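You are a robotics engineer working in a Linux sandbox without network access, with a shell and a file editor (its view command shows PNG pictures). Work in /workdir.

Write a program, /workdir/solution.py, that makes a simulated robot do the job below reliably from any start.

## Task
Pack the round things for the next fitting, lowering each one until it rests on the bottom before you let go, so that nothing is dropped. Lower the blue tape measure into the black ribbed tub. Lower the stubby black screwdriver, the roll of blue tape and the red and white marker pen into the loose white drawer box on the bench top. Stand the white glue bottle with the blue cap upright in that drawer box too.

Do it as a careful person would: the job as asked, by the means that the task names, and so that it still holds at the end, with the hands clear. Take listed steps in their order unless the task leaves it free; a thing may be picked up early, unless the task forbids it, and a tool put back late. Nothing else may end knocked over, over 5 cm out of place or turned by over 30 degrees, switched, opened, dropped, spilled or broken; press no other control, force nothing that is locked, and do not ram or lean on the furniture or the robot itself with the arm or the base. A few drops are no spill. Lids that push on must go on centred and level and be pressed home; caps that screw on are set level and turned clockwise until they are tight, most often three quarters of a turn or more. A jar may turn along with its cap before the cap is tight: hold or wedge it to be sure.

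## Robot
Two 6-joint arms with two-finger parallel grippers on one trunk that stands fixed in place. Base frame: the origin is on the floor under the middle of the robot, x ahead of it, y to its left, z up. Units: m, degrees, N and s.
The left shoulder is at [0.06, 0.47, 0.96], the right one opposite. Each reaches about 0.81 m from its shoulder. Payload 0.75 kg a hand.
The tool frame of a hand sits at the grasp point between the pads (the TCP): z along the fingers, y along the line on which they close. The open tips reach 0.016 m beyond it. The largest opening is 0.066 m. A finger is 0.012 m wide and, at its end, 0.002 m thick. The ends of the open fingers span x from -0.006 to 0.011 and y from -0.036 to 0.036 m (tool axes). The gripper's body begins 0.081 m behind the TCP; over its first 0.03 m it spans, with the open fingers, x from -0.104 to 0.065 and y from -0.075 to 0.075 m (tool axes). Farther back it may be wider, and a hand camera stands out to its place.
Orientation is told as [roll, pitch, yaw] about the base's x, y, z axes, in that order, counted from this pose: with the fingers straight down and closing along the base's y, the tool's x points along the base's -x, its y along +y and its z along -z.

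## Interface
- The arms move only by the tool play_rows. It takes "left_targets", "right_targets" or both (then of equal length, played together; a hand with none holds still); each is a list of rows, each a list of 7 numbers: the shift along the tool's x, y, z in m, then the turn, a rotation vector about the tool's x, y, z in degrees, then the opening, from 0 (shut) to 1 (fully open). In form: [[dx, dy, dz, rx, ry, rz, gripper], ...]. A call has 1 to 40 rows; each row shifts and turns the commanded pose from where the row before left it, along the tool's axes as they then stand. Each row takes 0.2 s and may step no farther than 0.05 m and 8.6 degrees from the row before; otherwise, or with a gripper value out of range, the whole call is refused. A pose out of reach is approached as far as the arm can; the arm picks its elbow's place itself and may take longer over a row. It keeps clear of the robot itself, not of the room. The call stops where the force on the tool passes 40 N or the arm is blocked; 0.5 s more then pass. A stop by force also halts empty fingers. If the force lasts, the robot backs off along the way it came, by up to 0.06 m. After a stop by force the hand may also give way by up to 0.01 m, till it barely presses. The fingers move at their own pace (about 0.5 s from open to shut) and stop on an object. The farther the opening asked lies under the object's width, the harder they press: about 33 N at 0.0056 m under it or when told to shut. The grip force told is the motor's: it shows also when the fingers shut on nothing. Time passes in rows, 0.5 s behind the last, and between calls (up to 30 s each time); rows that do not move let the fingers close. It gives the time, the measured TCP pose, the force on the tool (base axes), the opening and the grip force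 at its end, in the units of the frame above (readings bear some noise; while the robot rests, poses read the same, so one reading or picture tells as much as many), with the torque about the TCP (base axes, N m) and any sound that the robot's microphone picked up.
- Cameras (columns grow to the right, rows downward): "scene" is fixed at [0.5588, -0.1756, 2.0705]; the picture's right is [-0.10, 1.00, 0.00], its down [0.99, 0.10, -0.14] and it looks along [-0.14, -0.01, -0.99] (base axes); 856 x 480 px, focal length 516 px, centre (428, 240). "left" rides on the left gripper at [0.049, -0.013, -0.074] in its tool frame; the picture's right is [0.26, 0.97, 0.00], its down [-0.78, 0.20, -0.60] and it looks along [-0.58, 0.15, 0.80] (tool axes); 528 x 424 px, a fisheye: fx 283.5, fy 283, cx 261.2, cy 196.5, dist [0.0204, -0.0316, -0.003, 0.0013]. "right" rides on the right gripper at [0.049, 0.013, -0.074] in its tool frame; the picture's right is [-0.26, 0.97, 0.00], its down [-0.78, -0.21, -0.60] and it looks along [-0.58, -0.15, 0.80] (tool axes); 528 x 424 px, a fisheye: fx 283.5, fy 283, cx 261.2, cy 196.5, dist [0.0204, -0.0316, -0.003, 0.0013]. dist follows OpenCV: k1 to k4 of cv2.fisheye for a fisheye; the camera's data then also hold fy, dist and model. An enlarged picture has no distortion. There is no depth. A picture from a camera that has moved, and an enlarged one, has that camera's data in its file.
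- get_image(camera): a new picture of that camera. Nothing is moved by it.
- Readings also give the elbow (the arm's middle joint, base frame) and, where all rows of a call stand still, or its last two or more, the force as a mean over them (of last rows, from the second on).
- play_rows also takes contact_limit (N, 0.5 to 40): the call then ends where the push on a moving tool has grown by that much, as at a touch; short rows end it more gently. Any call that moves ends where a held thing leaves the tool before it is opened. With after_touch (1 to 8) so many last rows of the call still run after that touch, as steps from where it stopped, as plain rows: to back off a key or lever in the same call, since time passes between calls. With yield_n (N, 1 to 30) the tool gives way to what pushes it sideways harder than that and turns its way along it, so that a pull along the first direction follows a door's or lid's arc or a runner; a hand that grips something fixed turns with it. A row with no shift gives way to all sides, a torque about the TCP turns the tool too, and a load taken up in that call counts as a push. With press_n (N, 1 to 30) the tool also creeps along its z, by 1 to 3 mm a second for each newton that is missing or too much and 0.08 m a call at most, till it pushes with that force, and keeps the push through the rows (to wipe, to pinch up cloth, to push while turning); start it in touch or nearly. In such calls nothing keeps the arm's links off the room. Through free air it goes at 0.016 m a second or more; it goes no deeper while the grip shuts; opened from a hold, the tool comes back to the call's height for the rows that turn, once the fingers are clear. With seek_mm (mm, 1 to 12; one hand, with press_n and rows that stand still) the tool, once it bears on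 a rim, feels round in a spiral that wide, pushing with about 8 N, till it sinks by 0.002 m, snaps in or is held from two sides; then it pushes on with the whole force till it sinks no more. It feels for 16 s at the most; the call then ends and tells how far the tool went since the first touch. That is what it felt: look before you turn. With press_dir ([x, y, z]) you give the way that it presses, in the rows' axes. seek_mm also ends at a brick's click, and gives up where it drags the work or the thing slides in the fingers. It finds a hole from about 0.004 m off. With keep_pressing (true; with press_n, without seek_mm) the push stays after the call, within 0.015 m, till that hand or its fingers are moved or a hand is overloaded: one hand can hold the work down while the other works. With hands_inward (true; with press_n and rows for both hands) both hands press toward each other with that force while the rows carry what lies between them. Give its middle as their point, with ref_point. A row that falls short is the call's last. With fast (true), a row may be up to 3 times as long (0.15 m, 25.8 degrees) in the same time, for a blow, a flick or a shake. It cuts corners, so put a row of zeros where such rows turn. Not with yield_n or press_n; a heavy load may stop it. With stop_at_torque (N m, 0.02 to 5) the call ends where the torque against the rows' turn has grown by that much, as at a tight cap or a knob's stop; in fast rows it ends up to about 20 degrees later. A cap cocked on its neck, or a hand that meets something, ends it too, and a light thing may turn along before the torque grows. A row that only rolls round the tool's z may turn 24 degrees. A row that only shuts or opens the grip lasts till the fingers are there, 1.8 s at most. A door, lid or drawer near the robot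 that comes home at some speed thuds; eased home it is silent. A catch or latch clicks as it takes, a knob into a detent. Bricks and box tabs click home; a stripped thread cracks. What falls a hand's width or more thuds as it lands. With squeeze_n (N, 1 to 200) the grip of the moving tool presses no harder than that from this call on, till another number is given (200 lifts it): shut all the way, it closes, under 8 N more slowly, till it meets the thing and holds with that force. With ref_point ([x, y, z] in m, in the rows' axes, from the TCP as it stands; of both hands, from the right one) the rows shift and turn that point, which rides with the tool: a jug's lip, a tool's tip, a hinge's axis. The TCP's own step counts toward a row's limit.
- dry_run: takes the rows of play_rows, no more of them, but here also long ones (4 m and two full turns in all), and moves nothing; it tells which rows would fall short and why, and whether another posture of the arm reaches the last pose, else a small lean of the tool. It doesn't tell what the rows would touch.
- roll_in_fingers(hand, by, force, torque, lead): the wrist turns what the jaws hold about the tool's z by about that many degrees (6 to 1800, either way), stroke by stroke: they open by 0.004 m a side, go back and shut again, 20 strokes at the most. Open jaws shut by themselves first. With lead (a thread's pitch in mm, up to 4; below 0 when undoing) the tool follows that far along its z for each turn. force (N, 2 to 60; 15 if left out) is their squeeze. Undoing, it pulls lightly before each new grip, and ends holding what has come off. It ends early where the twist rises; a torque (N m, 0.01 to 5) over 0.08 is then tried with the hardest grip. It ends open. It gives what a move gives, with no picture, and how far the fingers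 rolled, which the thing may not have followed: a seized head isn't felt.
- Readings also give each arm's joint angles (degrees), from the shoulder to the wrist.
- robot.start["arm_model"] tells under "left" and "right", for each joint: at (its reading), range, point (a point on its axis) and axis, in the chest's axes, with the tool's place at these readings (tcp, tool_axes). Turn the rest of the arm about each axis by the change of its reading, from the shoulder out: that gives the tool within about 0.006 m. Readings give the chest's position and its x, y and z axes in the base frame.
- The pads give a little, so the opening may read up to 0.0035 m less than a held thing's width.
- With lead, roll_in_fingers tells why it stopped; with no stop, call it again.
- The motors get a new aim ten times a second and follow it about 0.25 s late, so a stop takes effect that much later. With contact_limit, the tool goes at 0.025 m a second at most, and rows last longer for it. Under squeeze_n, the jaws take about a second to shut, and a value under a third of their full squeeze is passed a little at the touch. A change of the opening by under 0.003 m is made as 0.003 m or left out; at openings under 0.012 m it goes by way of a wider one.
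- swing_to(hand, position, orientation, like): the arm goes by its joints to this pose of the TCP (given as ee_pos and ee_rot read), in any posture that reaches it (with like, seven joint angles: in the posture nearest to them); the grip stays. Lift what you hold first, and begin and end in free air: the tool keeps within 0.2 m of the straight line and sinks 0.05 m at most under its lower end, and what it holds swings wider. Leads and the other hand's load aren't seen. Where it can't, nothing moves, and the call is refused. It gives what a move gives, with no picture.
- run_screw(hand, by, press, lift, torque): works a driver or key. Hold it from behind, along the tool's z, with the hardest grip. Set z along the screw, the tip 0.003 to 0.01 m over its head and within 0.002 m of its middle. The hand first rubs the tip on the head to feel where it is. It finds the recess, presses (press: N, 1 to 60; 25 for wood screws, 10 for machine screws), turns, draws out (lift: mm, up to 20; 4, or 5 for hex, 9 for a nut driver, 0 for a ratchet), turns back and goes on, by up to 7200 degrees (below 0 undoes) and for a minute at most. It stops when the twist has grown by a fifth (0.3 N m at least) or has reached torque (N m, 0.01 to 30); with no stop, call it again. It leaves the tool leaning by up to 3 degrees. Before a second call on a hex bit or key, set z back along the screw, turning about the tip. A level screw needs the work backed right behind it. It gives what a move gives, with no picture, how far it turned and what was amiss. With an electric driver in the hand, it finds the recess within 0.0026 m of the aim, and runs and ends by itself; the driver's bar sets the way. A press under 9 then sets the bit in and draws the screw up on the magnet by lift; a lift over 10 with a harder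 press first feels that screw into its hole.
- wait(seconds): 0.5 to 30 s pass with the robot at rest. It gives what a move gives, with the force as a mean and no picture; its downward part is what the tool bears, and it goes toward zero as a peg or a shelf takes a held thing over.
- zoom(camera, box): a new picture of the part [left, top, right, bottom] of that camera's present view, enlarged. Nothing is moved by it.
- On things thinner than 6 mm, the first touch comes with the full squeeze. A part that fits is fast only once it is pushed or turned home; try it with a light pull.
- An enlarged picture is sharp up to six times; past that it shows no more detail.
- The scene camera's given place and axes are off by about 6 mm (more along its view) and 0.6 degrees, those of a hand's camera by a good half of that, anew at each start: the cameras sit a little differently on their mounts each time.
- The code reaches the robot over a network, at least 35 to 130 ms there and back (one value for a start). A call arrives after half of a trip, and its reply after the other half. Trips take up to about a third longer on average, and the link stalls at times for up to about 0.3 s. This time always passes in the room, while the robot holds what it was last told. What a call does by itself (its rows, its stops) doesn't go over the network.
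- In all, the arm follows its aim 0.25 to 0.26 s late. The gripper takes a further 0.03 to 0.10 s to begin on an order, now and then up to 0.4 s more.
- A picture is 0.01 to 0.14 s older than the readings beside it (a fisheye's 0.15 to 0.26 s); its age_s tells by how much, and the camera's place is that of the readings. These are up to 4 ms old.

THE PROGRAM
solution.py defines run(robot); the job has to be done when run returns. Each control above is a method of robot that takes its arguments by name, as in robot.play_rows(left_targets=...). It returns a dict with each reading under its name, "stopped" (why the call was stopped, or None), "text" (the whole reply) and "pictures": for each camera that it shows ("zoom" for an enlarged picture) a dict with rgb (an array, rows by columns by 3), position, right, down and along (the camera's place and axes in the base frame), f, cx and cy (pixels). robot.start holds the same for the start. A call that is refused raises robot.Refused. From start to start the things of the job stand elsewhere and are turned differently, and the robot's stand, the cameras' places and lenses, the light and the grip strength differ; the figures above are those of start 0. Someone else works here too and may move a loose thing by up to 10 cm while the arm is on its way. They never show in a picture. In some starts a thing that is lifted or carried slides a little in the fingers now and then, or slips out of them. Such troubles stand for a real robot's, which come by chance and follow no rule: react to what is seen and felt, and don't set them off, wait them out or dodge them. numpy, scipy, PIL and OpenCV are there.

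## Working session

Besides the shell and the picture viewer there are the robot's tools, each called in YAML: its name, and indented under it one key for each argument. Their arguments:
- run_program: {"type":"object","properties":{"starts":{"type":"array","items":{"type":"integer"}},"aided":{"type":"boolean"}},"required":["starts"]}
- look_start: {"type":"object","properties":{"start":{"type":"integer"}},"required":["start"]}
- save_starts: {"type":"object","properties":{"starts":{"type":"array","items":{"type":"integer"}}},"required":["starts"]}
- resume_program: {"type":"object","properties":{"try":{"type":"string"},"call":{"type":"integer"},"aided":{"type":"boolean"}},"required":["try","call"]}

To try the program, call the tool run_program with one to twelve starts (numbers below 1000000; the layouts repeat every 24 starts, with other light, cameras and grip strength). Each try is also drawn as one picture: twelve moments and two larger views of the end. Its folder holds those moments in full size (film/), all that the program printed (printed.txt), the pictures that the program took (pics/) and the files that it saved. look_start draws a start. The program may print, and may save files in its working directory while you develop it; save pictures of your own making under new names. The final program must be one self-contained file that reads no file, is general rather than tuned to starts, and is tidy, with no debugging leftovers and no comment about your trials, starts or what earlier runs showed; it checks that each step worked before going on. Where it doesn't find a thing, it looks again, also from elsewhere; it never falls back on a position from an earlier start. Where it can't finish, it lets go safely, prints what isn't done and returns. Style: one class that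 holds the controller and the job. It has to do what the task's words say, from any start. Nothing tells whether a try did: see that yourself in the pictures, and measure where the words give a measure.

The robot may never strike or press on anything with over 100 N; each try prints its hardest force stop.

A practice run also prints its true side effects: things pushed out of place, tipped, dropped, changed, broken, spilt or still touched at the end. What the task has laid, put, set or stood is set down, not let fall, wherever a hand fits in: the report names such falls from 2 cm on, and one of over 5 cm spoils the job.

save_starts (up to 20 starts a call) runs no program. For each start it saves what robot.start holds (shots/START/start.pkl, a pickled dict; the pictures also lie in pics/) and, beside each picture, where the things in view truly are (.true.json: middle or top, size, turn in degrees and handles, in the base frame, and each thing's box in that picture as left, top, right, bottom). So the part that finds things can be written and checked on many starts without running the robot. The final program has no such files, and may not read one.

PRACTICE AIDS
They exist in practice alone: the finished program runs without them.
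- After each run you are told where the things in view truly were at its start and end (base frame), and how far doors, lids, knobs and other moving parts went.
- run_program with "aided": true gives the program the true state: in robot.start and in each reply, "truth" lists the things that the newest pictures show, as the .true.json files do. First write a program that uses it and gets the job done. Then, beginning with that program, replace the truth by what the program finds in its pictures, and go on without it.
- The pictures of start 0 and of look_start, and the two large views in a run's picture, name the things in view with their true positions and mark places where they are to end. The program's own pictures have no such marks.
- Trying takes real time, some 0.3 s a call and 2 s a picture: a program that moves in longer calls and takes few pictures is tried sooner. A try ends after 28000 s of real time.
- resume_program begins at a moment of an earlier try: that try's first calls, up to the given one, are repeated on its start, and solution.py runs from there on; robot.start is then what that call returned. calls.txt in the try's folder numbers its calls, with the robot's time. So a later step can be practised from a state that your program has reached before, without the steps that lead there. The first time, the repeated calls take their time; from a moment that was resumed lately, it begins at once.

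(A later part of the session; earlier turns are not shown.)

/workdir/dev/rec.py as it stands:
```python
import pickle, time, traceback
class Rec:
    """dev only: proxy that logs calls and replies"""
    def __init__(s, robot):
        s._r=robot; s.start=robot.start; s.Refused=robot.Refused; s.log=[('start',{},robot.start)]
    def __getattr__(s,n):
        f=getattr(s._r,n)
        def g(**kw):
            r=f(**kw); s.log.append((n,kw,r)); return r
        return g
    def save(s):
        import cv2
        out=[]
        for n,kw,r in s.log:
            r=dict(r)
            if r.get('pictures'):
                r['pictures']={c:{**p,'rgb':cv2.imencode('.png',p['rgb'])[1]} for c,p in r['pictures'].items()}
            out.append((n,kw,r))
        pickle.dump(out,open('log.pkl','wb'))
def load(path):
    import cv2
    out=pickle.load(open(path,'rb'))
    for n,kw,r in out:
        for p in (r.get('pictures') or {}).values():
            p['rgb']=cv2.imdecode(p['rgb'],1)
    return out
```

run_program:
  starts: [43,44,45,46,47,24,25,30,1027,2028]
  aided: true

```text
start 43: the program ran to its end; ended at 355 s after 223 calls; force stops 0; side effects: none; picture: runs/014_start43/film.png
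truly, at the start (base frame, m): tape measure middle [0.313, -0.247, 0.853], turned -160.0 degrees; ribbed tub middle [0.363, -0.101, 0.855], turned 99.0 degrees; stubby screwdriver middle [0.367, -0.38, 0.836], turned -128.0 degrees; drawer box middle [0.647, 0.013, 0.87], turned -94.0 degrees; masking tape middle [0.361, 0.268, 0.832], turned -83.0 degrees; marker pen middle [0.242, 0.118, 0.829], turned 116.0 degrees; glue bottle middle [0.403, 0.46, 0.902], turned 49.0 degrees; glue bottle cap middle [0.403, 0.46, 0.976], turned 49.0 degrees
truly, at the end (base frame, m): tape measure middle [0.363, -0.097, 0.857], turned -136.0 degrees; ribbed tub middle [0.363, -0.101, 0.855], turned 99.0 degrees; stubby screwdriver middle [0.569, -0.124, 0.844], turned -180.0 degrees; drawer box middle [0.647, 0.013, 0.87], turned -94.0 degrees; masking tape middle [0.622, 0.084, 0.84], turned -13.0 degrees; marker pen middle [0.586, 0.17, 0.837], turned 0.0 degrees; glue bottle middle [0.539, 0.019, 0.91], turned -46.0 degrees
truly, parts that move: left release lever of the drawer box slides from 0 (shut) to 4 (open) mm: -0 at the start, -0 to -0 on the way, -0 at the end; first runner screw slides from 0 (shut) to 12 (open) mm: 0 at the start, 0 to 0 on the way, 0 at the end; second runner screw slides from 0 (shut) to 12 (open) mm: 0 at the start, 0 to 0 on the way, 0 at the end; right release lever of the drawer box slides from 0 (shut) to 4 (open) mm: -0 at the start, -0 to -0 on the way, -0 at the end; first nail slides from 0 (shut) to 14 (open) mm: 0 at the start, 0 to 0 on the way, 0 at the end; third runner screw slides from 0 (shut) to 12 (open) mm: 0 at the start, 0 to 0 on the way, 0 at the end; second nail slides from 0 (shut) to 14 (open) mm: 0 at the start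, 0 to 0 on the way, 0 at the end; third nail slides from 0 (shut) to 14 (open) mm: 0 at the start, 0 to 0 on the way, 0 at the end
Trouble: the tape measure can't be reached

start 44: the program ran to its end; ended at 442 s after 253 calls; force stops 0; side effects: none; picture: runs/014_start44/film.png
truly, at the start (base frame, m): tape measure middle [0.347, -0.388, 0.853], turned 127.0 degrees; ribbed tub middle [0.293, -0.123, 0.855], turned -179.0 degrees; stubby screwdriver middle [0.386, -0.283, 0.836], turned -140.0 degrees; drawer box middle [0.597, 0.083, 0.87], turned 90.0 degrees; masking tape middle [0.287, 0.302, 0.832], turned -108.0 degrees; marker pen middle [0.287, 0.006, 0.829], turned 159.0 degrees; glue bottle middle [0.427, 0.451, 0.902], turned 85.0 degrees; glue bottle cap middle [0.427, 0.451, 0.976], turned 85.0 degrees
truly, at the end (base frame, m): tape measure middle [0.293, -0.122, 0.857], turned -91.0 degrees; ribbed tub middle [0.293, -0.123, 0.855], turned -179.0 degrees; stubby screwdriver middle [0.527, -0.063, 0.844], turned -162.0 degrees; drawer box middle [0.597, 0.083, 0.87], turned 90.0 degrees; masking tape middle [0.595, 0.239, 0.84], turned -43.0 degrees; marker pen middle [0.573, 0.132, 0.837], turned 166.0 degrees; glue bottle middle [0.5, 0.071, 0.91], turned 31.0 degrees; glue bottle cap middle [0.5, 0.071, 0.984], turned 31.0 degrees
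truly, parts that move: right release lever of the drawer box slides from 0 (shut) to 4 (open) mm: -0 at the start, -0 to -0 on the way, -0 at the end; first runner screw slides from 0 (shut) to 12 (open) mm: 0 at the start, 0 to 0 on the way, 0 at the end; second runner screw slides from 0 (shut) to 12 (open) mm: 0 at the start, 0 to 0 on the way, 0 at the end; third runner screw slides from 0 (shut) to 12 (open) mm: 0 at the start, 0 to 0 on the way, 0 at the end; first nail slides from 0 (shut) to 14 (open) mm: 0 at the start, 0 to 0 on the way, 0 at the end; left release lever of the drawer box slides from 0 (shut) to 4 (open) mm: -0 at the start, -0 to -0 on the way, -0 at the end; third nail slides from 0 (shut) to 14 (open) mm: 0 at the start, 0 to 0 on the way, 0 at the end; drill chuck turns from 0 (shut) to 360 (open) degrees: 0 at the start, 0 to 0 on the way, 0 at the end
Trouble: the glue bottle can't be reached
Trouble: the glue bottle can't be reached
Trouble: the glue bottle can't be reached
Trouble: the glue bottle can't be reached
Trouble: the glue bottle can't be reached
Trouble: the glue bottle can't be reached
Trouble: the glue bottle can't be reached
Not done: the glue bottle has not been set down in the box.

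start 45: the program ran to its end; ended at 340 s after 206 calls; force stops 0; side effects: none; picture: runs/014_start45/film.png
truly, at the start (base frame, m): tape measure middle [0.351, -0.258, 0.853], turned -28.0 degrees; ribbed tub middle [0.259, -0.06, 0.855], turned 172.0 degrees; stubby screwdriver middle [0.262, -0.273, 0.836], turned -100.0 degrees; drawer box middle [0.619, 0.08, 0.87], turned -83.0 degrees; masking tape middle [0.259, 0.398, 0.832], turned -165.0 degrees; marker pen middle [0.298, 0.099, 0.829], turned -65.0 degrees; glue bottle middle [0.381, 0.514, 0.902], turned -126.0 degrees; glue bottle cap middle [0.381, 0.514, 0.976], turned -126.0 degrees
truly, at the end (base frame, m): tape measure middle [0.256, -0.061, 0.857], turned 28.0 degrees; ribbed tub middle [0.259, -0.06, 0.855], turned 172.0 degrees; stubby screwdriver middle [0.575, -0.072, 0.844], turned -160.0 degrees; drawer box middle [0.619, 0.08, 0.87], turned -83.0 degrees; masking tape middle [0.562, 0.093, 0.84], turned -91.0 degrees; marker pen middle [0.532, 0.213, 0.837], turned -29.0 degrees; glue bottle middle [0.598, 0.258, 0.91], turned -126.0 degrees; glue bottle cap middle [0.598, 0.258, 0.984], turned -126.0 degrees
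truly, parts that move: left release lever of the drawer box slides from 0 (shut) to 4 (open) mm: -0 at the start, -0 to -0 on the way, -0 at the end; first runner screw slides from 0 (shut) to 12 (open) mm: 0 at the start, 0 to 0 on the way, 0 at the end; second runner screw slides from 0 (shut) to 12 (open) mm: 0 at the start, 0 to 0 on the way, 0 at the end; third runner screw slides from 0 (shut) to 12 (open) mm: 0 at the start, 0 to 0 on the way, 0 at the end; right release lever of the drawer box slides from 0 (shut) to 4 (open) mm: -0 at the start, -0 to -0 on the way, -0 at the end; first nail slides from 0 (shut) to 14 (open) mm: 0 at the start, 0 to 0 on the way, 0 at the end; drill chuck turns from 0 (shut) to 360 (open) degrees: 0 at the start, 0 to 0 on the way, 0 at the end; drill trigger slides from 0 (shut) to 8 (open) mm: -0 at the start, -0 to -0 on the way, -0 at the end

start 46: the program ran to its end; ended at 419 s after 247 calls; force stops 0; side effects: none; picture: runs/014_start46/film.png
truly, at the start (base frame, m): tape measure middle [0.514, -0.221, 0.853], turned 4.0 degrees; ribbed tub middle [0.285, -0.111, 0.855], turned -100.0 degrees; stubby screwdriver middle [0.31, -0.256, 0.836], turned 106.0 degrees; drawer box middle [0.557, 0.122, 0.87], turned 90.0 degrees; masking tape middle [0.278, 0.363, 0.832], turned 159.0 degrees; marker pen middle [0.323, 0.061, 0.829], turned 61.0 degrees; glue bottle middle [0.358, 0.541, 0.902], turned 3.0 degrees; glue bottle cap middle [0.358, 0.541, 0.976], turned 3.0 degrees; side panel middle [0.545, -0.5, 0.835], turned -90.0 degrees
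truly, at the end (base frame, m): tape measure middle [0.286, -0.111, 0.857], turned 90.0 degrees; ribbed tub middle [0.285, -0.111, 0.855], turned -100.0 degrees; stubby screwdriver middle [0.472, 0.23, 0.844], turned 149.0 degrees; drawer box middle [0.557, 0.122, 0.87], turned 90.0 degrees; masking tape middle [0.583, 0.276, 0.84], turned -139.0 degrees; marker pen middle [0.499, 0.097, 0.837], turned -89.0 degrees; glue bottle middle [0.476, 0.3, 0.91], turned 3.0 degrees; glue bottle cap middle [0.476, 0.3, 0.984], turned 3.0 degrees
truly, parts that move: first runner screw slides from 0 (shut) to 12 (open) mm: 0 at the start, 0 to 0 on the way, 0 at the end; second runner screw slides from 0 (shut) to 12 (open) mm: 0 at the start, 0 to 0 on the way, 0 at the end; first nail slides from 0 (shut) to 14 (open) mm: 0 at the start, 0 to 0 on the way, 0 at the end; left release lever of the drawer box slides from 0 (shut) to 4 (open) mm: -0 at the start, -0 to -0 on the way, -0 at the end; drill chuck turns from 0 (shut) to 360 (open) degrees: 0 at the start, 0 to 0 on the way, 0 at the end; drill battery release button turns from 0 (shut) to 12 (open) degrees: -0 at the start, -0 to -0 on the way, -0 at the end; drill trigger slides from 0 (shut) to 8 (open) mm: -0 at the start, -0 to -0 on the way, -0 at the end; third runner screw slides from 0 (shut) to 12 (open) mm: 0 at the start, 0 to 0 on the way, 0 at the end

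start 47: the program ran to its end; ended at 336 s after 209 calls; force stops 0; side effects: none; picture: runs/014_start47/film.png
truly, at the start (base frame, m): tape measure middle [0.462, -0.262, 0.853], turned 81.0 degrees; ribbed tub middle [0.328, -0.135, 0.855], turned -68.0 degrees; stubby screwdriver middle [0.304, -0.435, 0.836], turned 163.0 degrees; drawer box middle [0.6, 0.05, 0.87], turned -90.0 degrees; masking tape middle [0.311, 0.213, 0.832], turned -11.0 degrees; marker pen middle [0.335, 0.006, 0.829], turned -175.0 degrees; glue bottle middle [0.37, 0.393, 0.902], turned -10.0 degrees; glue bottle cap middle [0.37, 0.393, 0.976], turned -10.0 degrees
truly, at the end (base frame, m): tape measure middle [0.328, -0.133, 0.857], turned 45.0 degrees; ribbed tub middle [0.328, -0.135, 0.855], turned -68.0 degrees; stubby screwdriver middle [0.542, -0.105, 0.844], turned 91.0 degrees; drawer box middle [0.6, 0.05, 0.87], turned -90.0 degrees; masking tape middle [0.56, 0.071, 0.84], turned -41.0 degrees; marker pen middle [0.53, 0.193, 0.837], turned -135.0 degrees; glue bottle middle [0.625, 0.196, 0.91], turned -94.0 degrees
truly, parts that move: left release lever of the drawer box slides from 0 (shut) to 4 (open) mm: -0 at the start, -0 to -0 on the way, -0 at the end; first runner screw slides from 0 (shut) to 12 (open) mm: 0 at the start, 0 to 0 on the way, 0 at the end; second runner screw slides from 0 (shut) to 12 (open) mm: 0 at the start, 0 to 0 on the way, 0 at the end; third runner screw slides from 0 (shut) to 12 (open) mm: 0 at the start, 0 to 0 on the way, 0 at the end; right release lever of the drawer box slides from 0 (shut) to 4 (open) mm: -0 at the start, -0 to -0 on the way, -0 at the end; first nail slides from 0 (shut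) to 14 (open) mm: 0 at the start, 0 to 0 on the way, 0 at the end; second nail slides from 0 (shut) to 14 (open) mm: 0 at the start, 0 to 0 on the way, 0 at the end; drill chuck turns from 0 (shut) to 360 (open) degrees: 0 at the start, 0 to 0 on the way, 0 at the end

start 24: the program ran to its end; ended at 432 s after 265 calls; force stops 0; side effects: none; picture: runs/014_start24/film.png
truly, at the start (base frame, m): tape measure middle [0.579, -0.294, 0.853], turned 94.0 degrees; ribbed tub middle [0.382, -0.168, 0.855], turned -4.0 degrees; stubby screwdriver middle [0.455, -0.418, 0.836], turned 84.0 degrees; drawer box middle [0.65, 0.05, 0.87], turned -90.0 degrees; masking tape middle [0.359, 0.338, 0.832], turned -177.0 degrees; marker pen middle [0.352, 0.017, 0.829], turned -23.0 degrees; glue bottle middle [0.523, 0.384, 0.902], turned -99.0 degrees; glue bottle cap middle [0.523, 0.384, 0.976], turned -99.0 degrees
truly, at the end (base frame, m): tape measure middle [0.382, -0.165, 0.857], turned -89.0 degrees; ribbed tub middle [0.382, -0.168, 0.855], turned -4.0 degrees; stubby screwdriver middle [0.688, 0.194, 0.844], turned 4.0 degrees; drawer box middle [0.65, 0.05, 0.87], turned -90.0 degrees; masking tape middle [0.607, 0.061, 0.84], turned -120.0 degrees; marker pen middle [0.607, 0.155, 0.837], turned -14.0 degrees; glue bottle middle [0.592, 0.228, 0.91], turned -144.0 degrees
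truly, parts that move: left release lever of the drawer box slides from 0 (shut) to 4 (open) mm: -0 at the start, -0 to -0 on the way, -0 at the end; first runner screw slides from 0 (shut) to 12 (open) mm: 0 at the start, 0 to 0 on the way, 0 at the end; right release lever of the drawer box slides from 0 (shut) to 4 (open) mm: -0 at the start, -0 to -0 on the way, -0 at the end; drill chuck turns from 0 (shut) to 360 (open) degrees: 0 at the start, 0 to 0 on the way, 0 at the end; drill battery release button turns from 0 (shut) to 12 (open) degrees: -0 at the start, -0 to -0 on the way, -0 at the end; second runner screw slides from 0 (shut) to 12 (open) mm: 0 at the start, 0 to 0 on the way, 0 at the end; third runner screw slides from 0 (shut) to 12 (open) mm: 0 at the start, 0 to 0 on the way, 0 at the end; first nail slides from 0 (shut) to 14 (open) mm: 0 at the start, 0 to 0 on the way, 0 at the end
Trouble: the screwdriver is no longer where it was
Trouble: the screwdriver can't be reached
Trouble: the screwdriver can't be reached

start 25: the program ran to its end; ended at 728 s after 396 calls; force stops 0; side effects: none; picture: runs/014_start25/film.png
truly, at the start (base frame, m): tape measure middle [0.421, -0.33, 0.853], turned -83.0 degrees; ribbed tub middle [0.33, -0.143, 0.855], turned 0.0 degrees; stubby screwdriver middle [0.288, -0.34, 0.836], turned 156.0 degrees; drawer box middle [0.643, 0.033, 0.87], turned 85.0 degrees; masking tape middle [0.332, 0.332, 0.832], turned -27.0 degrees; marker pen middle [0.354, 0.061, 0.829], turned 35.0 degrees; glue bottle middle [0.404, 0.479, 0.902], turned -146.0 degrees; glue bottle cap middle [0.404, 0.479, 0.976], turned -146.0 degrees
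truly, at the end (base frame, m): tape measure middle [0.421, -0.33, 0.853], turned -83.0 degrees; ribbed tub middle [0.33, -0.143, 0.855], turned 0.0 degrees; stubby screwdriver middle [0.589, -0.08, 0.844], turned -163.0 degrees; drawer box middle [0.643, 0.033, 0.87], turned 85.0 degrees; masking tape middle [0.601, 0.048, 0.84], turned 60.0 degrees; marker pen middle [0.621, 0.154, 0.837], turned -14.0 degrees; glue bottle middle [0.651, 0.212, 0.91], turned 155.0 degrees
truly, parts that move: right release lever of the drawer box slides from 0 (shut) to 4 (open) mm: -0 at the start, -0 to -0 on the way, -0 at the end; first runner screw slides from 0 (shut) to 12 (open) mm: 0 at the start, 0 to 0 on the way, 0 at the end; second runner screw slides from 0 (shut) to 12 (open) mm: 0 at the start, 0 to 0 on the way, 0 at the end; left release lever of the drawer box slides from 0 (shut) to 4 (open) mm: -0 at the start, -0 to -0 on the way, -0 at the end; drill chuck turns from 0 (shut) to 360 (open) degrees: 0 at the start, 0 to 0 on the way, 0 at the end; drill battery release button turns from 0 (shut) to 12 (open) degrees: -0 at the start, -0 to -0 on the way, -0 at the end; drill trigger slides from 0 (shut) to 8 (open) mm: -0 at the start, -0 to -0 on the way, -0 at the end; direction switch slides from 0 (shut) to 8 (open) mm: 0 at the start, 0 to 0 on the way, 0 at the end
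Trouble: the tape measure is no longer where it was
Trouble: the tape measure is no longer where it was
Trouble: the tape measure is no longer where it was
Trouble: the tape measure is no longer where it was
Trouble: the tape measure is no longer where it was
Trouble: the tape measure is no longer where it was
Trouble: the tape measure is no longer where it was
Trouble: the tape measure is no longer where it was
Trouble: the glue bottle can't be reached
Trouble: the glue bottle can't be reached
Trouble: the glue bottle can't be reached
Trouble: the glue bottle can't be reached
Trouble: the glue bottle can't be reached
Trouble: the glue bottle can't be reached
Trouble: the glue bottle can't be reached
Not done: the tape measure has not been set down in the tub.
Not done: the glue bottle has not been set down in the box.

start 30: the program ran to its end; ended at 444 s after 238 calls; force stops 0; side effects: none; picture: runs/014_start30/film.png
truly, at the start (base frame, m): tape measure middle [0.348, -0.174, 0.853], turned 159.0 degrees; ribbed tub middle [0.322, -0.018, 0.855], turned -161.0 degrees; stubby screwdriver middle [0.454, -0.279, 0.836], turned -176.0 degrees; drawer box middle [0.615, 0.157, 0.87], turned 86.0 degrees; masking tape middle [0.324, 0.343, 0.832], turned 156.0 degrees; marker pen middle [0.296, 0.142, 0.829], turned 45.0 degrees; glue bottle middle [0.457, 0.512, 0.902], turned -50.0 degrees; glue bottle cap middle [0.457, 0.512, 0.976], turned -50.0 degrees
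truly, at the end (base frame, m): tape measure middle [0.32, -0.015, 0.857], turned -87.0 degrees; ribbed tub middle [0.322, -0.018, 0.855], turned -161.0 degrees; stubby screwdriver middle [0.296, -0.151, 0.836], turned -31.0 degrees; drawer box middle [0.615, 0.157, 0.87], turned 86.0 degrees; masking tape middle [0.551, 0.183, 0.84], turned 73.0 degrees; marker pen middle [0.558, 0.299, 0.837], turned -45.0 degrees; glue bottle middle [0.619, 0.335, 0.91], turned -84.0 degrees
truly, parts that move: first runner screw slides from 0 (shut) to 12 (open) mm: 0 at the start, 0 to 0 on the way, 0 at the end; left release lever of the drawer box slides from 0 (shut) to 4 (open) mm: -0 at the start, -0 to -0 on the way, -0 at the end; second runner screw slides from 0 (shut) to 12 (open) mm: 0 at the start, 0 to 0 on the way, 0 at the end; third runner screw slides from 0 (shut) to 12 (open) mm: 0 at the start, 0 to 0 on the way, 0 at the end; first nail slides from 0 (shut) to 14 (open) mm: 0 at the start, 0 to 0 on the way, 0 at the end; drill chuck turns from 0 (shut) to 360 (open) degrees: 0 at the start, 0 to 0 on the way, 0 at the end; right release lever of the drawer box slides from 0 (shut) to 4 (open) mm: -0 at the start, -0 to -0 on the way, -0 at the end
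Trouble: the screwdriver can't be reached
Trouble: the screwdriver can't be reached
Trouble: the screwdriver can't be reached
Trouble: the screwdriver can't be reached
Trouble: the screwdriver can't be reached
Trouble: the screwdriver can't be reached
Trouble: the screwdriver can't be reached
Not done: the screwdriver has not been set down in the box.

start 1027: the program ran to its end; ended at 425 s after 271 calls; force stops 0; side effects: none; picture: runs/014_start1027/film.png
truly, at the start (base frame, m): tape measure middle [0.313, -0.247, 0.853], turned -160.0 degrees; ribbed tub middle [0.363, -0.101, 0.855], turned 99.0 degrees; stubby screwdriver middle [0.367, -0.38, 0.836], turned -128.0 degrees; drawer box middle [0.647, 0.013, 0.87], turned -94.0 degrees; masking tape middle [0.361, 0.268, 0.832], turned -83.0 degrees; marker pen middle [0.242, 0.118, 0.829], turned 116.0 degrees; glue bottle middle [0.403, 0.46, 0.902], turned 49.0 degrees; glue bottle cap middle [0.403, 0.46, 0.976], turned 49.0 degrees
truly, at the end (base frame, m): tape measure middle [0.366, -0.096, 0.857], turned -131.0 degrees; ribbed tub middle [0.363, -0.101, 0.855], turned 99.0 degrees; stubby screwdriver middle [0.567, -0.121, 0.844], turned -177.0 degrees; drawer box middle [0.647, 0.013, 0.87], turned -94.0 degrees; masking tape middle [0.622, 0.085, 0.84], turned -13.0 degrees; marker pen middle [0.586, 0.169, 0.837], turned 0.0 degrees; glue bottle middle [0.539, 0.02, 0.91], turned -31.0 degrees
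truly, parts that move: left release lever of the drawer box slides from 0 (shut) to 4 (open) mm: -0 at the start, -0 to -0 on the way, -0 at the end; first runner screw slides from 0 (shut) to 12 (open) mm: 0 at the start, 0 to 0 on the way, 0 at the end; second runner screw slides from 0 (shut) to 12 (open) mm: 0 at the start, 0 to 0 on the way, 0 at the end; right release lever of the drawer box slides from 0 (shut) to 4 (open) mm: -0 at the start, -0 to -0 on the way, -0 at the end; third runner screw slides from 0 (shut) to 12 (open) mm: 0 at the start, 0 to 0 on the way, 0 at the end; first nail slides from 0 (shut) to 14 (open) mm: 0 at the start, 0 to 0 on the way, 0 at the end; second nail slides from 0 (shut) to 14 (open) mm: 0 at the start, 0 to 0 on the way, 0 at the end; drill chuck turns from 0 (shut) to 360 (open) degrees: 0 at the start, 0 to 0 on the way, 0 at the end
Trouble: the screwdriver is no longer where it was
Trouble: the glue bottle can't be reached
Not done: the glue bottle has not been set down in the box.

start 2028: the program ran to its end; ended at 381 s after 247 calls; force stops 0; side effects: none; picture: runs/014_start2028/film.png
truly, at the start (base frame, m): tape measure middle [0.433, -0.151, 0.853], turned 8.0 degrees; ribbed tub middle [0.33, -0.05, 0.855], turned -90.0 degrees; stubby screwdriver middle [0.37, -0.279, 0.836], turned -112.0 degrees; drawer box middle [0.67, 0.119, 0.87], turned 91.0 degrees; masking tape middle [0.359, 0.365, 0.832], turned 66.0 degrees; marker pen middle [0.342, 0.12, 0.829], turned 100.0 degrees; glue bottle middle [0.332, 0.534, 0.902], turned 129.0 degrees; glue bottle cap middle [0.332, 0.534, 0.976], turned 129.0 degrees
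truly, at the end (base frame, m): tape measure middle [0.326, -0.047, 0.857], turned 91.0 degrees; ribbed tub middle [0.33, -0.05, 0.855], turned -90.0 degrees; stubby screwdriver middle [0.703, 0.229, 0.844], turned 3.0 degrees; drawer box middle [0.67, 0.119, 0.87], turned 91.0 degrees; masking tape middle [0.625, 0.142, 0.84], turned 149.0 degrees; marker pen middle [0.607, 0.252, 0.837], turned -150.0 degrees; glue bottle middle [0.56, 0.297, 0.91], turned 89.0 degrees; glue bottle cap middle [0.56, 0.297, 0.984], turned 89.0 degrees
truly, parts that move: first runner screw slides from 0 (shut) to 12 (open) mm: 0 at the start, 0 to 0 on the way, 0 at the end; second runner screw slides from 0 (shut) to 12 (open) mm: 0 at the start, 0 to 0 on the way, 0 at the end; third runner screw slides from 0 (shut) to 12 (open) mm: 0 at the start, 0 to 0 on the way, 0 at the end; left release lever of the drawer box slides from 0 (shut) to 4 (open) mm: -0 at the start, -0 to -0 on the way, -0 at the end; first nail slides from 0 (shut) to 14 (open) mm: 0 at the start, 0 to 0 on the way, 0 at the end; spare battery release button turns from 0 (shut) to 12 (open) degrees: -0 at the start, -0 to -0 on the way, -0 at the end; drill chuck turns from 0 (shut) to 360 (open) degrees: 0 at the start, 0 to 0 on the way, 0 at the end; drill trigger slides from 0 (shut) to 8 (open) mm: -0 at the start, -0 to -0 on the way, -0 at the end
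```

```bash
cd /workdir/runs; for s in 43 44 25 30 1027 24; do echo "== $s"; grep -v -e descended -e rests -e picked 014_start$s/notes.txt | cut -c1-190 | awk 'NR<=22'; done; cat /workdir/dev/mk.py; cat /workdir/dev/off.py
```

```text
== 43
[9 7s] survey {'box': 0.89, 'tape r': 0.93, 'marker': 0.87, 'screwd': 0.77, 'glue b': 0.73, 'tub': 0.67}
[31 59s] !! search tape measure
[42 84s] !! plan the tape measure can't be reached
[46 84s] survey {'box': 0.86, 'tape r': 0.94, 'marker': 0.87, 'screwd': 0.77, 'glue b': 0.74, 'tape m': 0.72, 'tub': 0.69}
[46 84s] plan tape measure right tub cost 1.1 lean 0 [ 0.321 -0.244  0.867] [ 0.37  -0.097  0.824]
[81 134s] survey {'box': 0.87, 'tape r': 0.94, 'marker': 0.87, 'screwd': 0.76, 'glue b': 0.74, 'tub': 0.73, 'tape m': 0.0}
[81 134s] plan screwdriver right box cost 9.4 lean 28 [ 0.394 -0.356  0.843] [ 0.577 -0.122  0.844]
[118 190s] survey {'box': 0.88, 'tape r': 0.94, 'screwd': 0.88, 'marker': 0.87, 'glue b': 0.73, 'tub': 0.73, 'tape m': 0.0}
[118 190s] plan tape roll left box cost 8.0 lean 34 [0.417 0.278 0.844] [0.627 0.092 0.828]
[154 244s] survey {'box': 0.89, 'screwd': 0.88, 'tape r': 0.87, 'marker': 0.87, 'glue b': 0.72, 'tub': 0.71, 'tape m': 0.0}
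[154 244s] plan marker left box cost 4.9 lean 14 [0.267 0.088 0.838] [0.596 0.178 0.837]
[189 298s] survey {'box': 0.9, 'screwd': 0.88, 'tape r': 0.87, 'marker': 0.84, 'glue b': 0.72, 'tub': 0.71, 'tape m': 0.0}
[189 298s] plan glue bottle left box cost 0.7 lean 42 [0.409 0.464 0.965] [0.55  0.025 0.828]
[224 354s] survey {'box': 0.9, 'screwd': 0.88, 'tape r': 0.86, 'marker': 0.84, 'tub': 0.73, 'glue b': 0.57, 'tape m': 0.0}
== 44
[9 7s] survey {'box': 0.63, 'tape r': 0.94, 'marker': 0.92, 'screwd': 0.81, 'tub': 0.72, 'tape m': 0.71, 'glue b': 0.7}
[31 59s] plan tape measure right tub cost 1.1 lean 0 [ 0.341 -0.388  0.867] [ 0.287 -0.125  0.824]
[65 105s] survey {'box': 0.64, 'tape r': 0.94, 'marker': 0.92, 'screwd': 0.82, 'tub': 0.74, 'glue b': 0.7, 'tape m': 0.0}
[65 105s] plan screwdriver right box cost 5.9 lean 30 [ 0.401 -0.266  0.845] [ 0.518 -0.064  0.844]
[100 165s] survey {'box': 0.64, 'tape r': 0.94, 'marker': 0.92, 'screwd': 0.91, 'tub': 0.74, 'glue b': 0.7, 'tape m': 0.0}
[100 165s] plan tape roll left box cost 1.0 lean 0 [0.276 0.344 0.842] [0.588 0.236 0.828]
[135 224s] survey {'box': 0.64, 'tape r': 0.93, 'marker': 0.92, 'screwd': 0.91, 'tub': 0.74, 'glue b': 0.7, 'tape m': 0.0}
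[135 224s] plan marker left box cost 0.7 lean 28 [0.281 0.003 0.84 ] [0.565 0.128 0.837]
[169 278s] survey {'box': 0.64, 'tape r': 0.93, 'screwd': 0.91, 'marker': 0.84, 'tub': 0.74, 'glue b': 0.69, 'tape m': 0.0}
[169 278s] plan glue bottle left box cost 0.0 lean 30 [0.42  0.445 0.966] [0.493 0.068 0.828]
[205 331s] survey {'box': 0.64, 'tape r': 0.93, 'screwd': 0.91, 'marker': 0.84, 'tub': 0.74, 'tape m': 0.0}
[205 331s] !! search glue bottle
[208 341s] !! plan the glue bottle can't be reached
[212 341s] survey {'box': 0.63, 'tape r': 0.93, 'screwd': 0.91, 'marker': 0.84, 'tub': 0.74, 'tape m': 0.0}
[212 341s] !! search glue bottle
[215 357s] !! plan the glue bottle can't be reached
[219 357s] survey {'box': 0.64, 'tape r': 0.93, 'screwd': 0.91, 'marker': 0.84, 'tub': 0.74, 'tape m': 0.0}
[219 357s] !! search glue bottle
[222 373s] !! plan the glue bottle can't be reached
[226 373s] survey {'box': 0.64, 'tape r': 0.93, 'screwd': 0.91, 'marker': 0.84, 'tub': 0.73, 'tape m': 0.0}
[226 373s] !! search glue bottle
[229 388s] !! plan the glue bottle can't be reached
== 25
[9 8s] survey {'box': 0.89, 'tape r': 0.91, 'marker': 0.86, 'screwd': 0.84, 'tub': 0.68, 'glue b': 0.68}
[31 59s] !! search tape measure
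[40 79s] plan tape measure left bench cost 4.7 lean 14 [0.303 0.312 0.869] [ 0.36  -0.015  0.82 ]
[43 84s] !! check_scene the tape measure is no longer where it was
[43 84s] !! pick_up the tape measure is no longer where it was
[48 87s] survey {'box': 0.93, 'tape r': 0.91, 'marker': 0.86, 'screwd': 0.83, 'tub': 0.68, 'glue b': 0.67}
[48 87s] !! search tape measure
[57 112s] plan tape measure left bench cost 4.7 lean 14 [0.303 0.311 0.869] [ 0.375 -0.015  0.82 ]
[60 116s] !! check_scene the tape measure is no longer where it was
[60 116s] !! pick_up the tape measure is no longer where it was
[65 120s] survey {'box': 0.93, 'tape r': 0.91, 'marker': 0.86, 'screwd': 0.83, 'tub': 0.68, 'glue b': 0.67}
[65 120s] !! search tape measure
[74 144s] plan tape measure left bench cost 4.7 lean 14 [0.303 0.311 0.869] [ 0.375 -0.015  0.82 ]
[77 148s] !! check_scene the tape measure is no longer where it was
[77 148s] !! pick_up the tape measure is no longer where it was
[82 151s] survey {'box': 0.93, 'tape r': 0.91, 'marker': 0.86, 'screwd': 0.84, 'tub': 0.68, 'glue b': 0.67}
[82 151s] !! search tape measure
[91 175s] plan tape measure left bench cost 4.7 lean 14 [0.301 0.311 0.869] [ 0.375 -0.015  0.82 ]
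[94 180s] !! check_scene the tape measure is no longer where it was
[94 180s] !! pick_up the tape measure is no longer where it was
[99 183s] survey {'box': 0.93, 'tape r': 0.91, 'marker': 0.86, 'screwd': 0.83, 'tub': 0.68, 'glue b': 0.67}
[99 183s] !! search tape measure
== 30
[9 8s] survey {'box': 0.8, 'tape r': 0.89, 'marker': 0.88, 'screwd': 0.83, 'tub': 0.75, 'glue b': 0.75, 'tape m': 0.66}
[31 59s] plan tape measure right tub cost 1.2 lean 0 [ 0.337 -0.177  0.867] [ 0.311 -0.018  0.824]
[66 106s] survey {'box': 0.8, 'tape r': 0.89, 'marker': 0.89, 'screwd': 0.82, 'tub': 0.8, 'glue b': 0.75, 'tape m': 0.0}
[66 106s] !! plan the screwdriver can't be reached
[70 106s] survey {'box': 0.8, 'tape r': 0.89, 'marker': 0.89, 'screwd': 0.82, 'tub': 0.8, 'glue b': 0.75, 'tape m': 0.0}
[70 106s] !! plan the screwdriver can't be reached
[74 106s] survey {'box': 0.8, 'tape r': 0.89, 'marker': 0.89, 'screwd': 0.82, 'tub': 0.8, 'glue b': 0.75, 'tape m': 0.0}
[74 106s] !! plan the screwdriver can't be reached
[78 106s] survey {'box': 0.8, 'tape r': 0.89, 'marker': 0.89, 'screwd': 0.82, 'tub': 0.8, 'glue b': 0.74, 'tape m': 0.0}
[78 106s] !! plan the screwdriver can't be reached
[82 106s] survey {'box': 0.8, 'tape r': 0.89, 'marker': 0.89, 'screwd': 0.82, 'tub': 0.8, 'glue b': 0.74, 'tape m': 0.0}
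[82 106s] !! plan the screwdriver can't be reached
[86 106s] survey {'box': 0.8, 'tape r': 0.89, 'marker': 0.89, 'screwd': 0.82, 'glue b': 0.75, 'tub': 0.64, 'tape m': 0.0}
[86 106s] plan screwdriver right bench cost 5.4 lean 14 [ 0.473 -0.28   0.843] [ 0.285 -0.15   0.836]
[123 243s] survey {'box': 0.8, 'tape r': 0.89, 'marker': 0.89, 'tub': 0.8, 'screwd': 0.79, 'glue b': 0.74, 'tape m': 0.0}
[123 243s] !! plan the screwdriver can't be reached
[127 243s] survey {'box': 0.8, 'tape r': 0.89, 'marker': 0.89, 'tub': 0.8, 'screwd': 0.79, 'glue b': 0.75, 'tape m': 0.0}
[127 243s] !! plan the screwdriver can't be reached
[131 243s] survey {'box': 0.8, 'tape r': 0.89, 'marker': 0.89, 'tub': 0.8, 'screwd': 0.79, 'glue b': 0.75, 'tape m': 0.0}
[131 243s] plan tape roll left box cost 0.3 lean 12 [0.279 0.374 0.843] [0.543 0.186 0.828]
[167 335s] survey {'box': 0.78, 'marker': 0.89, 'tape r': 0.81, 'screwd': 0.8, 'glue b': 0.75, 'tub': 0.64, 'tape m': 0.0}
[167 335s] plan marker left box cost 0.1 lean 0 [0.288 0.147 0.838] [0.554 0.306 0.837]
== 1027
[9 8s] survey {'box': 0.86, 'marker': 0.91, 'screwd': 0.86, 'tape r': 0.86, 'glue b': 0.68, 'tape m': 0.68, 'tub': 0.66}
[31 60s] plan tape measure right tub cost 1.1 lean 0 [ 0.303 -0.252  0.867] [ 0.352 -0.104  0.824]
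[66 104s] survey {'box': 0.87, 'marker': 0.9, 'tape r': 0.86, 'screwd': 0.86, 'tub': 0.74, 'glue b': 0.68, 'tape m': 0.0}
[66 104s] plan screwdriver right box cost 9.1 lean 40 [ 0.376 -0.361  0.843] [ 0.584 -0.102  0.844]
[74 120s] !! pick_up the screwdriver is no longer where it was
[80 125s] survey {'box': 0.86, 'marker': 0.9, 'tape r': 0.86, 'screwd': 0.85, 'tub': 0.74, 'glue b': 0.69, 'tape m': 0.0}
[80 125s] plan screwdriver right box cost 9.7 lean 30 [ 0.399 -0.264  0.845] [ 0.559 -0.125  0.844]
[116 180s] survey {'box': 0.87, 'marker': 0.9, 'screwd': 0.89, 'tape r': 0.86, 'tub': 0.74, 'glue b': 0.68, 'tape m': 0.0}
[116 180s] plan tape roll left box cost 7.5 lean 34 [0.397 0.274 0.844] [0.608 0.089 0.828]
[151 234s] survey {'box': 0.88, 'marker': 0.9, 'screwd': 0.89, 'tape r': 0.8, 'tub': 0.74, 'glue b': 0.67, 'tape m': 0.0}
[151 234s] plan marker left box cost 4.5 lean 14 [0.247 0.084 0.838] [0.577 0.175 0.837]
[187 290s] survey {'box': 0.87, 'screwd': 0.89, 'marker': 0.85, 'tape r': 0.8, 'tub': 0.74, 'glue b': 0.68, 'tape m': 0.0}
[187 290s] plan glue bottle left box cost 0.7 lean 42 [0.391 0.461 0.965] [0.532 0.021 0.828]
[223 348s] survey {'box': 0.89, 'screwd': 0.89, 'marker': 0.85, 'tape r': 0.79, 'tub': 0.74, 'tape m': 0.0}
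[223 348s] !! search glue bottle
[230 358s] survey {'box': 0.89, 'screwd': 0.9, 'marker': 0.85, 'tape r': 0.79, 'tub': 0.74, 'tape m': 0.0}
[230 358s] !! search glue bottle
[233 369s] !! plan the glue bottle can't be reached
[237 369s] survey {'box': 0.89, 'screwd': 0.89, 'marker': 0.85, 'tape r': 0.79, 'tub': 0.74, 'tape m': 0.0}
[237 369s] !! search glue bottle
[244 384s] survey {'box': 0.89, 'screwd': 0.89, 'marker': 0.85, 'tape r': 0.79, 'tub': 0.74, 'tape m': 0.0}
[244 384s] !! search glue bottle
== 24
[9 9s] survey {'box': 0.89, 'tape r': 0.95, 'marker': 0.83, 'screwd': 0.78, 'tub': 0.73, 'glue b': 0.68, 'tape m': 0.68}
[31 61s] plan tape measure right tub cost 2.0 lean 0 [ 0.579 -0.296  0.867] [ 0.382 -0.166  0.824]
[67 113s] survey {'box': 0.93, 'tape r': 0.95, 'marker': 0.84, 'screwd': 0.78, 'tub': 0.77, 'glue b': 0.7, 'tape m': 0.0}
[67 113s] plan screwdriver right bench cost 7.3 lean 14 [ 0.451 -0.442  0.843] [ 0.345 -0.045  0.836]
[103 168s] survey {'box': 0.93, 'tape r': 0.95, 'marker': 0.84, 'screwd': 0.8, 'tub': 0.76, 'glue b': 0.7, 'tape m': 0.0}
[103 168s] plan screwdriver left box cost 8.5 lean 40 [ 0.321 -0.036  0.843] [0.692 0.157 0.844]
[111 186s] !! pick_up the screwdriver is no longer where it was
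[117 192s] survey {'box': 0.93, 'tape r': 0.95, 'marker': 0.84, 'screwd': 0.78, 'tub': 0.76, 'glue b': 0.7, 'tape m': 0.0}
[117 192s] !! plan the screwdriver can't be reached
[121 192s] survey {'box': 0.93, 'tape r': 0.95, 'marker': 0.84, 'screwd': 0.78, 'tub': 0.76, 'glue b': 0.7, 'tape m': 0.0}
[121 192s] !! plan the screwdriver can't be reached
[125 192s] survey {'box': 0.93, 'tape r': 0.95, 'marker': 0.83, 'screwd': 0.78, 'tub': 0.75, 'glue b': 0.7, 'tape m': 0.0}
[125 192s] plan screwdriver left box cost 12.7 lean 44 [ 0.387 -0.063  0.848] [0.693 0.193 0.844]
[160 267s] survey {'box': 0.93, 'tape r': 0.95, 'screwd': 0.86, 'marker': 0.84, 'tub': 0.78, 'glue b': 0.7, 'tape m': 0.0}
[160 267s] plan tape roll left box cost 5.1 lean 34 [0.41  0.354 0.844] [0.607 0.062 0.828]
[196 323s] survey {'box': 0.92, 'tape r': 0.91, 'screwd': 0.87, 'marker': 0.83, 'tub': 0.76, 'glue b': 0.69, 'tape m': 0.0}
[196 323s] plan marker left box cost 2.2 lean 28 [0.356 0.019 0.84 ] [0.608 0.158 0.837]
[231 378s] survey {'box': 0.93, 'tape r': 0.91, 'screwd': 0.87, 'marker': 0.82, 'tub': 0.76, 'glue b': 0.69, 'tape m': 0.0}
[231 378s] plan glue bottle left box cost 0.0 lean 30 [0.529 0.387 0.966] [0.597 0.23  0.828]
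[266 432s] survey {'box': 0.94, 'tape r': 0.91, 'screwd': 0.87, 'marker': 0.84, 'tub': 0.76, 'glue b': 0.69, 'tape m': 0.0}
"""replay helpers for tail_dev logs"""
from off import *
np.set_printoptions(suppress=True,linewidth=200,precision=3)
class Replay:
    def __init__(s,log): s.log=log; s.start=log[0][2]; s.i=0
    def nxt(s,n,cam=None):
        while not (s.log[s.i][0]==n and (cam is None or s.log[s.i][1].get('camera')==cam)): s.i+=1
        s.i+=1; return s.log[s.i-1][2]
    def zoom(s,**k): return s.nxt('zoom')
    def get_image(s,camera): return s.nxt('get_image',camera)
def opened(run):
    log=load(f'/workdir/runs/{run}/log.pkl'); marks=pickle.load(open(f'/workdir/runs/{run}/marks.pkl','rb'))
    P=Packer(Replay(log)); P.robot.i=0; P.survey()
    return P,log,marks
def goto(P,m):
    P.robot.i=m[0]; P.arms,P.things=pickle.loads(pickle.dumps(m[2])); P.clutter=np.unpackbits(m[3])[:P.clutter.size].reshape(P.clutter.shape)>0; P.bench_corner=m[4]; P.reading=m[5]
def true_at(log,i):
    t=log[i][2].get('truth'); 
    t=t['things'] if isinstance(t,dict) else t
    return {x['name']:x for x in t or []}
def track(run):
    log=pickle.load(open(f'/workdir/runs/{run}/log.pkl','rb')); last={}
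    for i in range(len(log)):
        if not log[i][2].get('pictures'): continue
        for n,x in true_at(log,i).items():
            if n in last and np.linalg.norm(np.subtract(x['centre'],last[n][1]['centre']))>0.004 and x['centre'][2]<0.92 and 'cap' not in n:
                if last[n][1]['centre'][2]<0.92: print(run,last[n][0],i,n,last[n][1]['centre'],last[n][1].get('yaw'),'->',x['centre'],x.get('yaw'),x.get('tilt'))
            last[n]=(i,x)
if __name__=='__main__':
    for r in sys.argv[1:]: track(r)
"""offline helpers"""
import sys,pickle,json,time,glob,os
sys.path.insert(0,'/workdir/dev')
from rec import load
SRC=''.join(open('/workdir/dev/'+f).read() for f in ('p1_head.py','p2_vision.py','p3_rest.py'))
exec(compile(SRC,'/workdir/dev/_all.py','exec')); open('/workdir/dev/_all.py','w').write(SRC)
NM={'box':'drawer box','tub':'ribbed tub','tape measure':'tape measure','screwdriver':'stubby screwdriver','tape roll':'masking tape','marker':'marker pen','glue bottle':'glue bottle'}
PAL=np.array([[255,0,255],[200,150,90],[255,255,255],[0,0,0],[0,0,255],[255,0,0]],np.uint8)
class Fake:
    def __init__(s,log):
        s.start=log[0][2]; s.z=[r for n,k,r in log if n=='zoom']; s.i=0
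    def zoom(s,**k):
        s.i+=1; return s.z[(s.i-1)%len(s.z)]
def truth(i):
    return {t['name']:t for c in('left','right','scene') for t in json.load(open(f'/workdir/shots/{i}/pics/000_{c}.true.json'))['things']}
def packer(i):
    log=load(sorted(glob.glob(f'/workdir/runs/00[678]_start{i}/log.pkl'))[-1])
    return Packer(Fake(log)),log
def overlay(P,name,view=None,rad=0.1,zoom=2):
    view=view or P.scene; th=P.things[name]
    c=carry(th.pose,outline_points(name)).mean(0)
    return over_at(P,view,c,rad,zoom,name,th.pose)
def over_at(P,view,c,rad,zoom,name=None,pose=None):
    near=P.close_up(view,c,rad,name and DARK in SHAPES[name].key[0]); size=int(rad*1000); eye=view.pose[:3,3]
    down,right=(np.mgrid[:2*size,:2*size]-size)/near.focal
    rays=np.stack([right,down,np.ones_like(down)],-1)@near.pose[:3,:3].T
    rgb=np.clip(sample(view,eye+rays),0,255).astype(np.uint8); L=PAL[near.labels]
    out=[]
    for im in (rgb,L):
        im=cv2.resize(im,None,fx=zoom,fy=zoom,interpolation=cv2.INTER_NEAREST)
        if name:
            for *_,pts in SHAPES[name].parts:
                h=cv2.convexHull(np.round((project(near,carry(pose,pts))+.5)*zoom-.5).astype(np.int32)); cv2.polylines(im,[h],True,(0,255,0),1)
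        out.append(im)
    return out
def grid(ims,n):
    ims=ims+[ims[0]*0]*(-len(ims)%n)
    return np.vstack([np.hstack(ims[k:k+n]) for k in range(0,len(ims),n)])
def show(im,name='l'): cv2.imwrite(f'/workdir/viz/{name}.png',im[...,::-1])
def calibrated(i):
    """Packer with survey and calibration from the log; cached. Returns P, views by hand"""
    P,log=packer(i); P.survey(); views={}
    f=f'/workdir/dev/cache/cal{i}.pkl'
    imgs={h:[r for n,k,r in log if n=='get_image' and k['camera']==h] for h in SIDE}
    for h,arm in P.arms.items():
        it=iter(imgs[h]); P.robot.get_image=lambda camera: next(it)
    if os.path.exists(f): P.arms=pickle.load(open(f,'rb'))
    else:
        tr=P.travel; P.travel=lambda *a,**k:None
        for h,arm in P.arms.items():
            it=iter(imgs[h]); P.robot.get_image=lambda camera: next(it); P.calibrate(arm)
        del P.travel; os.makedirs('/workdir/dev/cache',exist_ok=True); pickle.dump(P.arms,open(f,'wb'))
    for h,arm in P.arms.items():
        it=iter(imgs[h]); P.robot.get_image=lambda camera: next(it)
        views[h]=[P.photograph_from(arm) for _ in imgs[h]]
    return P,views
def to_scene(P,T):
    ns=[n for n in ('box','tape roll','marker','glue bottle','screwdriver') if n in P.things and np.linalg.norm(P.things[n].pose[:2,3]-T[NM[n]]['centre'][:2])<0.04]
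    A=np.array([P.things[n].pose[:2,3] for n in ns]); B=np.array([T[NM[n]]['centre'][:2] for n in ns])
    M,_=cv2.estimateAffinePartial2D(B,A,method=cv2.LMEDS)
    return lambda n: shift(*(M@[*T[NM[n]]['centre'][:2],1]),BENCH)@turn(2,T[NM[n]]['yaw']*DEG+np.arctan2(M[1,0],M[0,0]))
```

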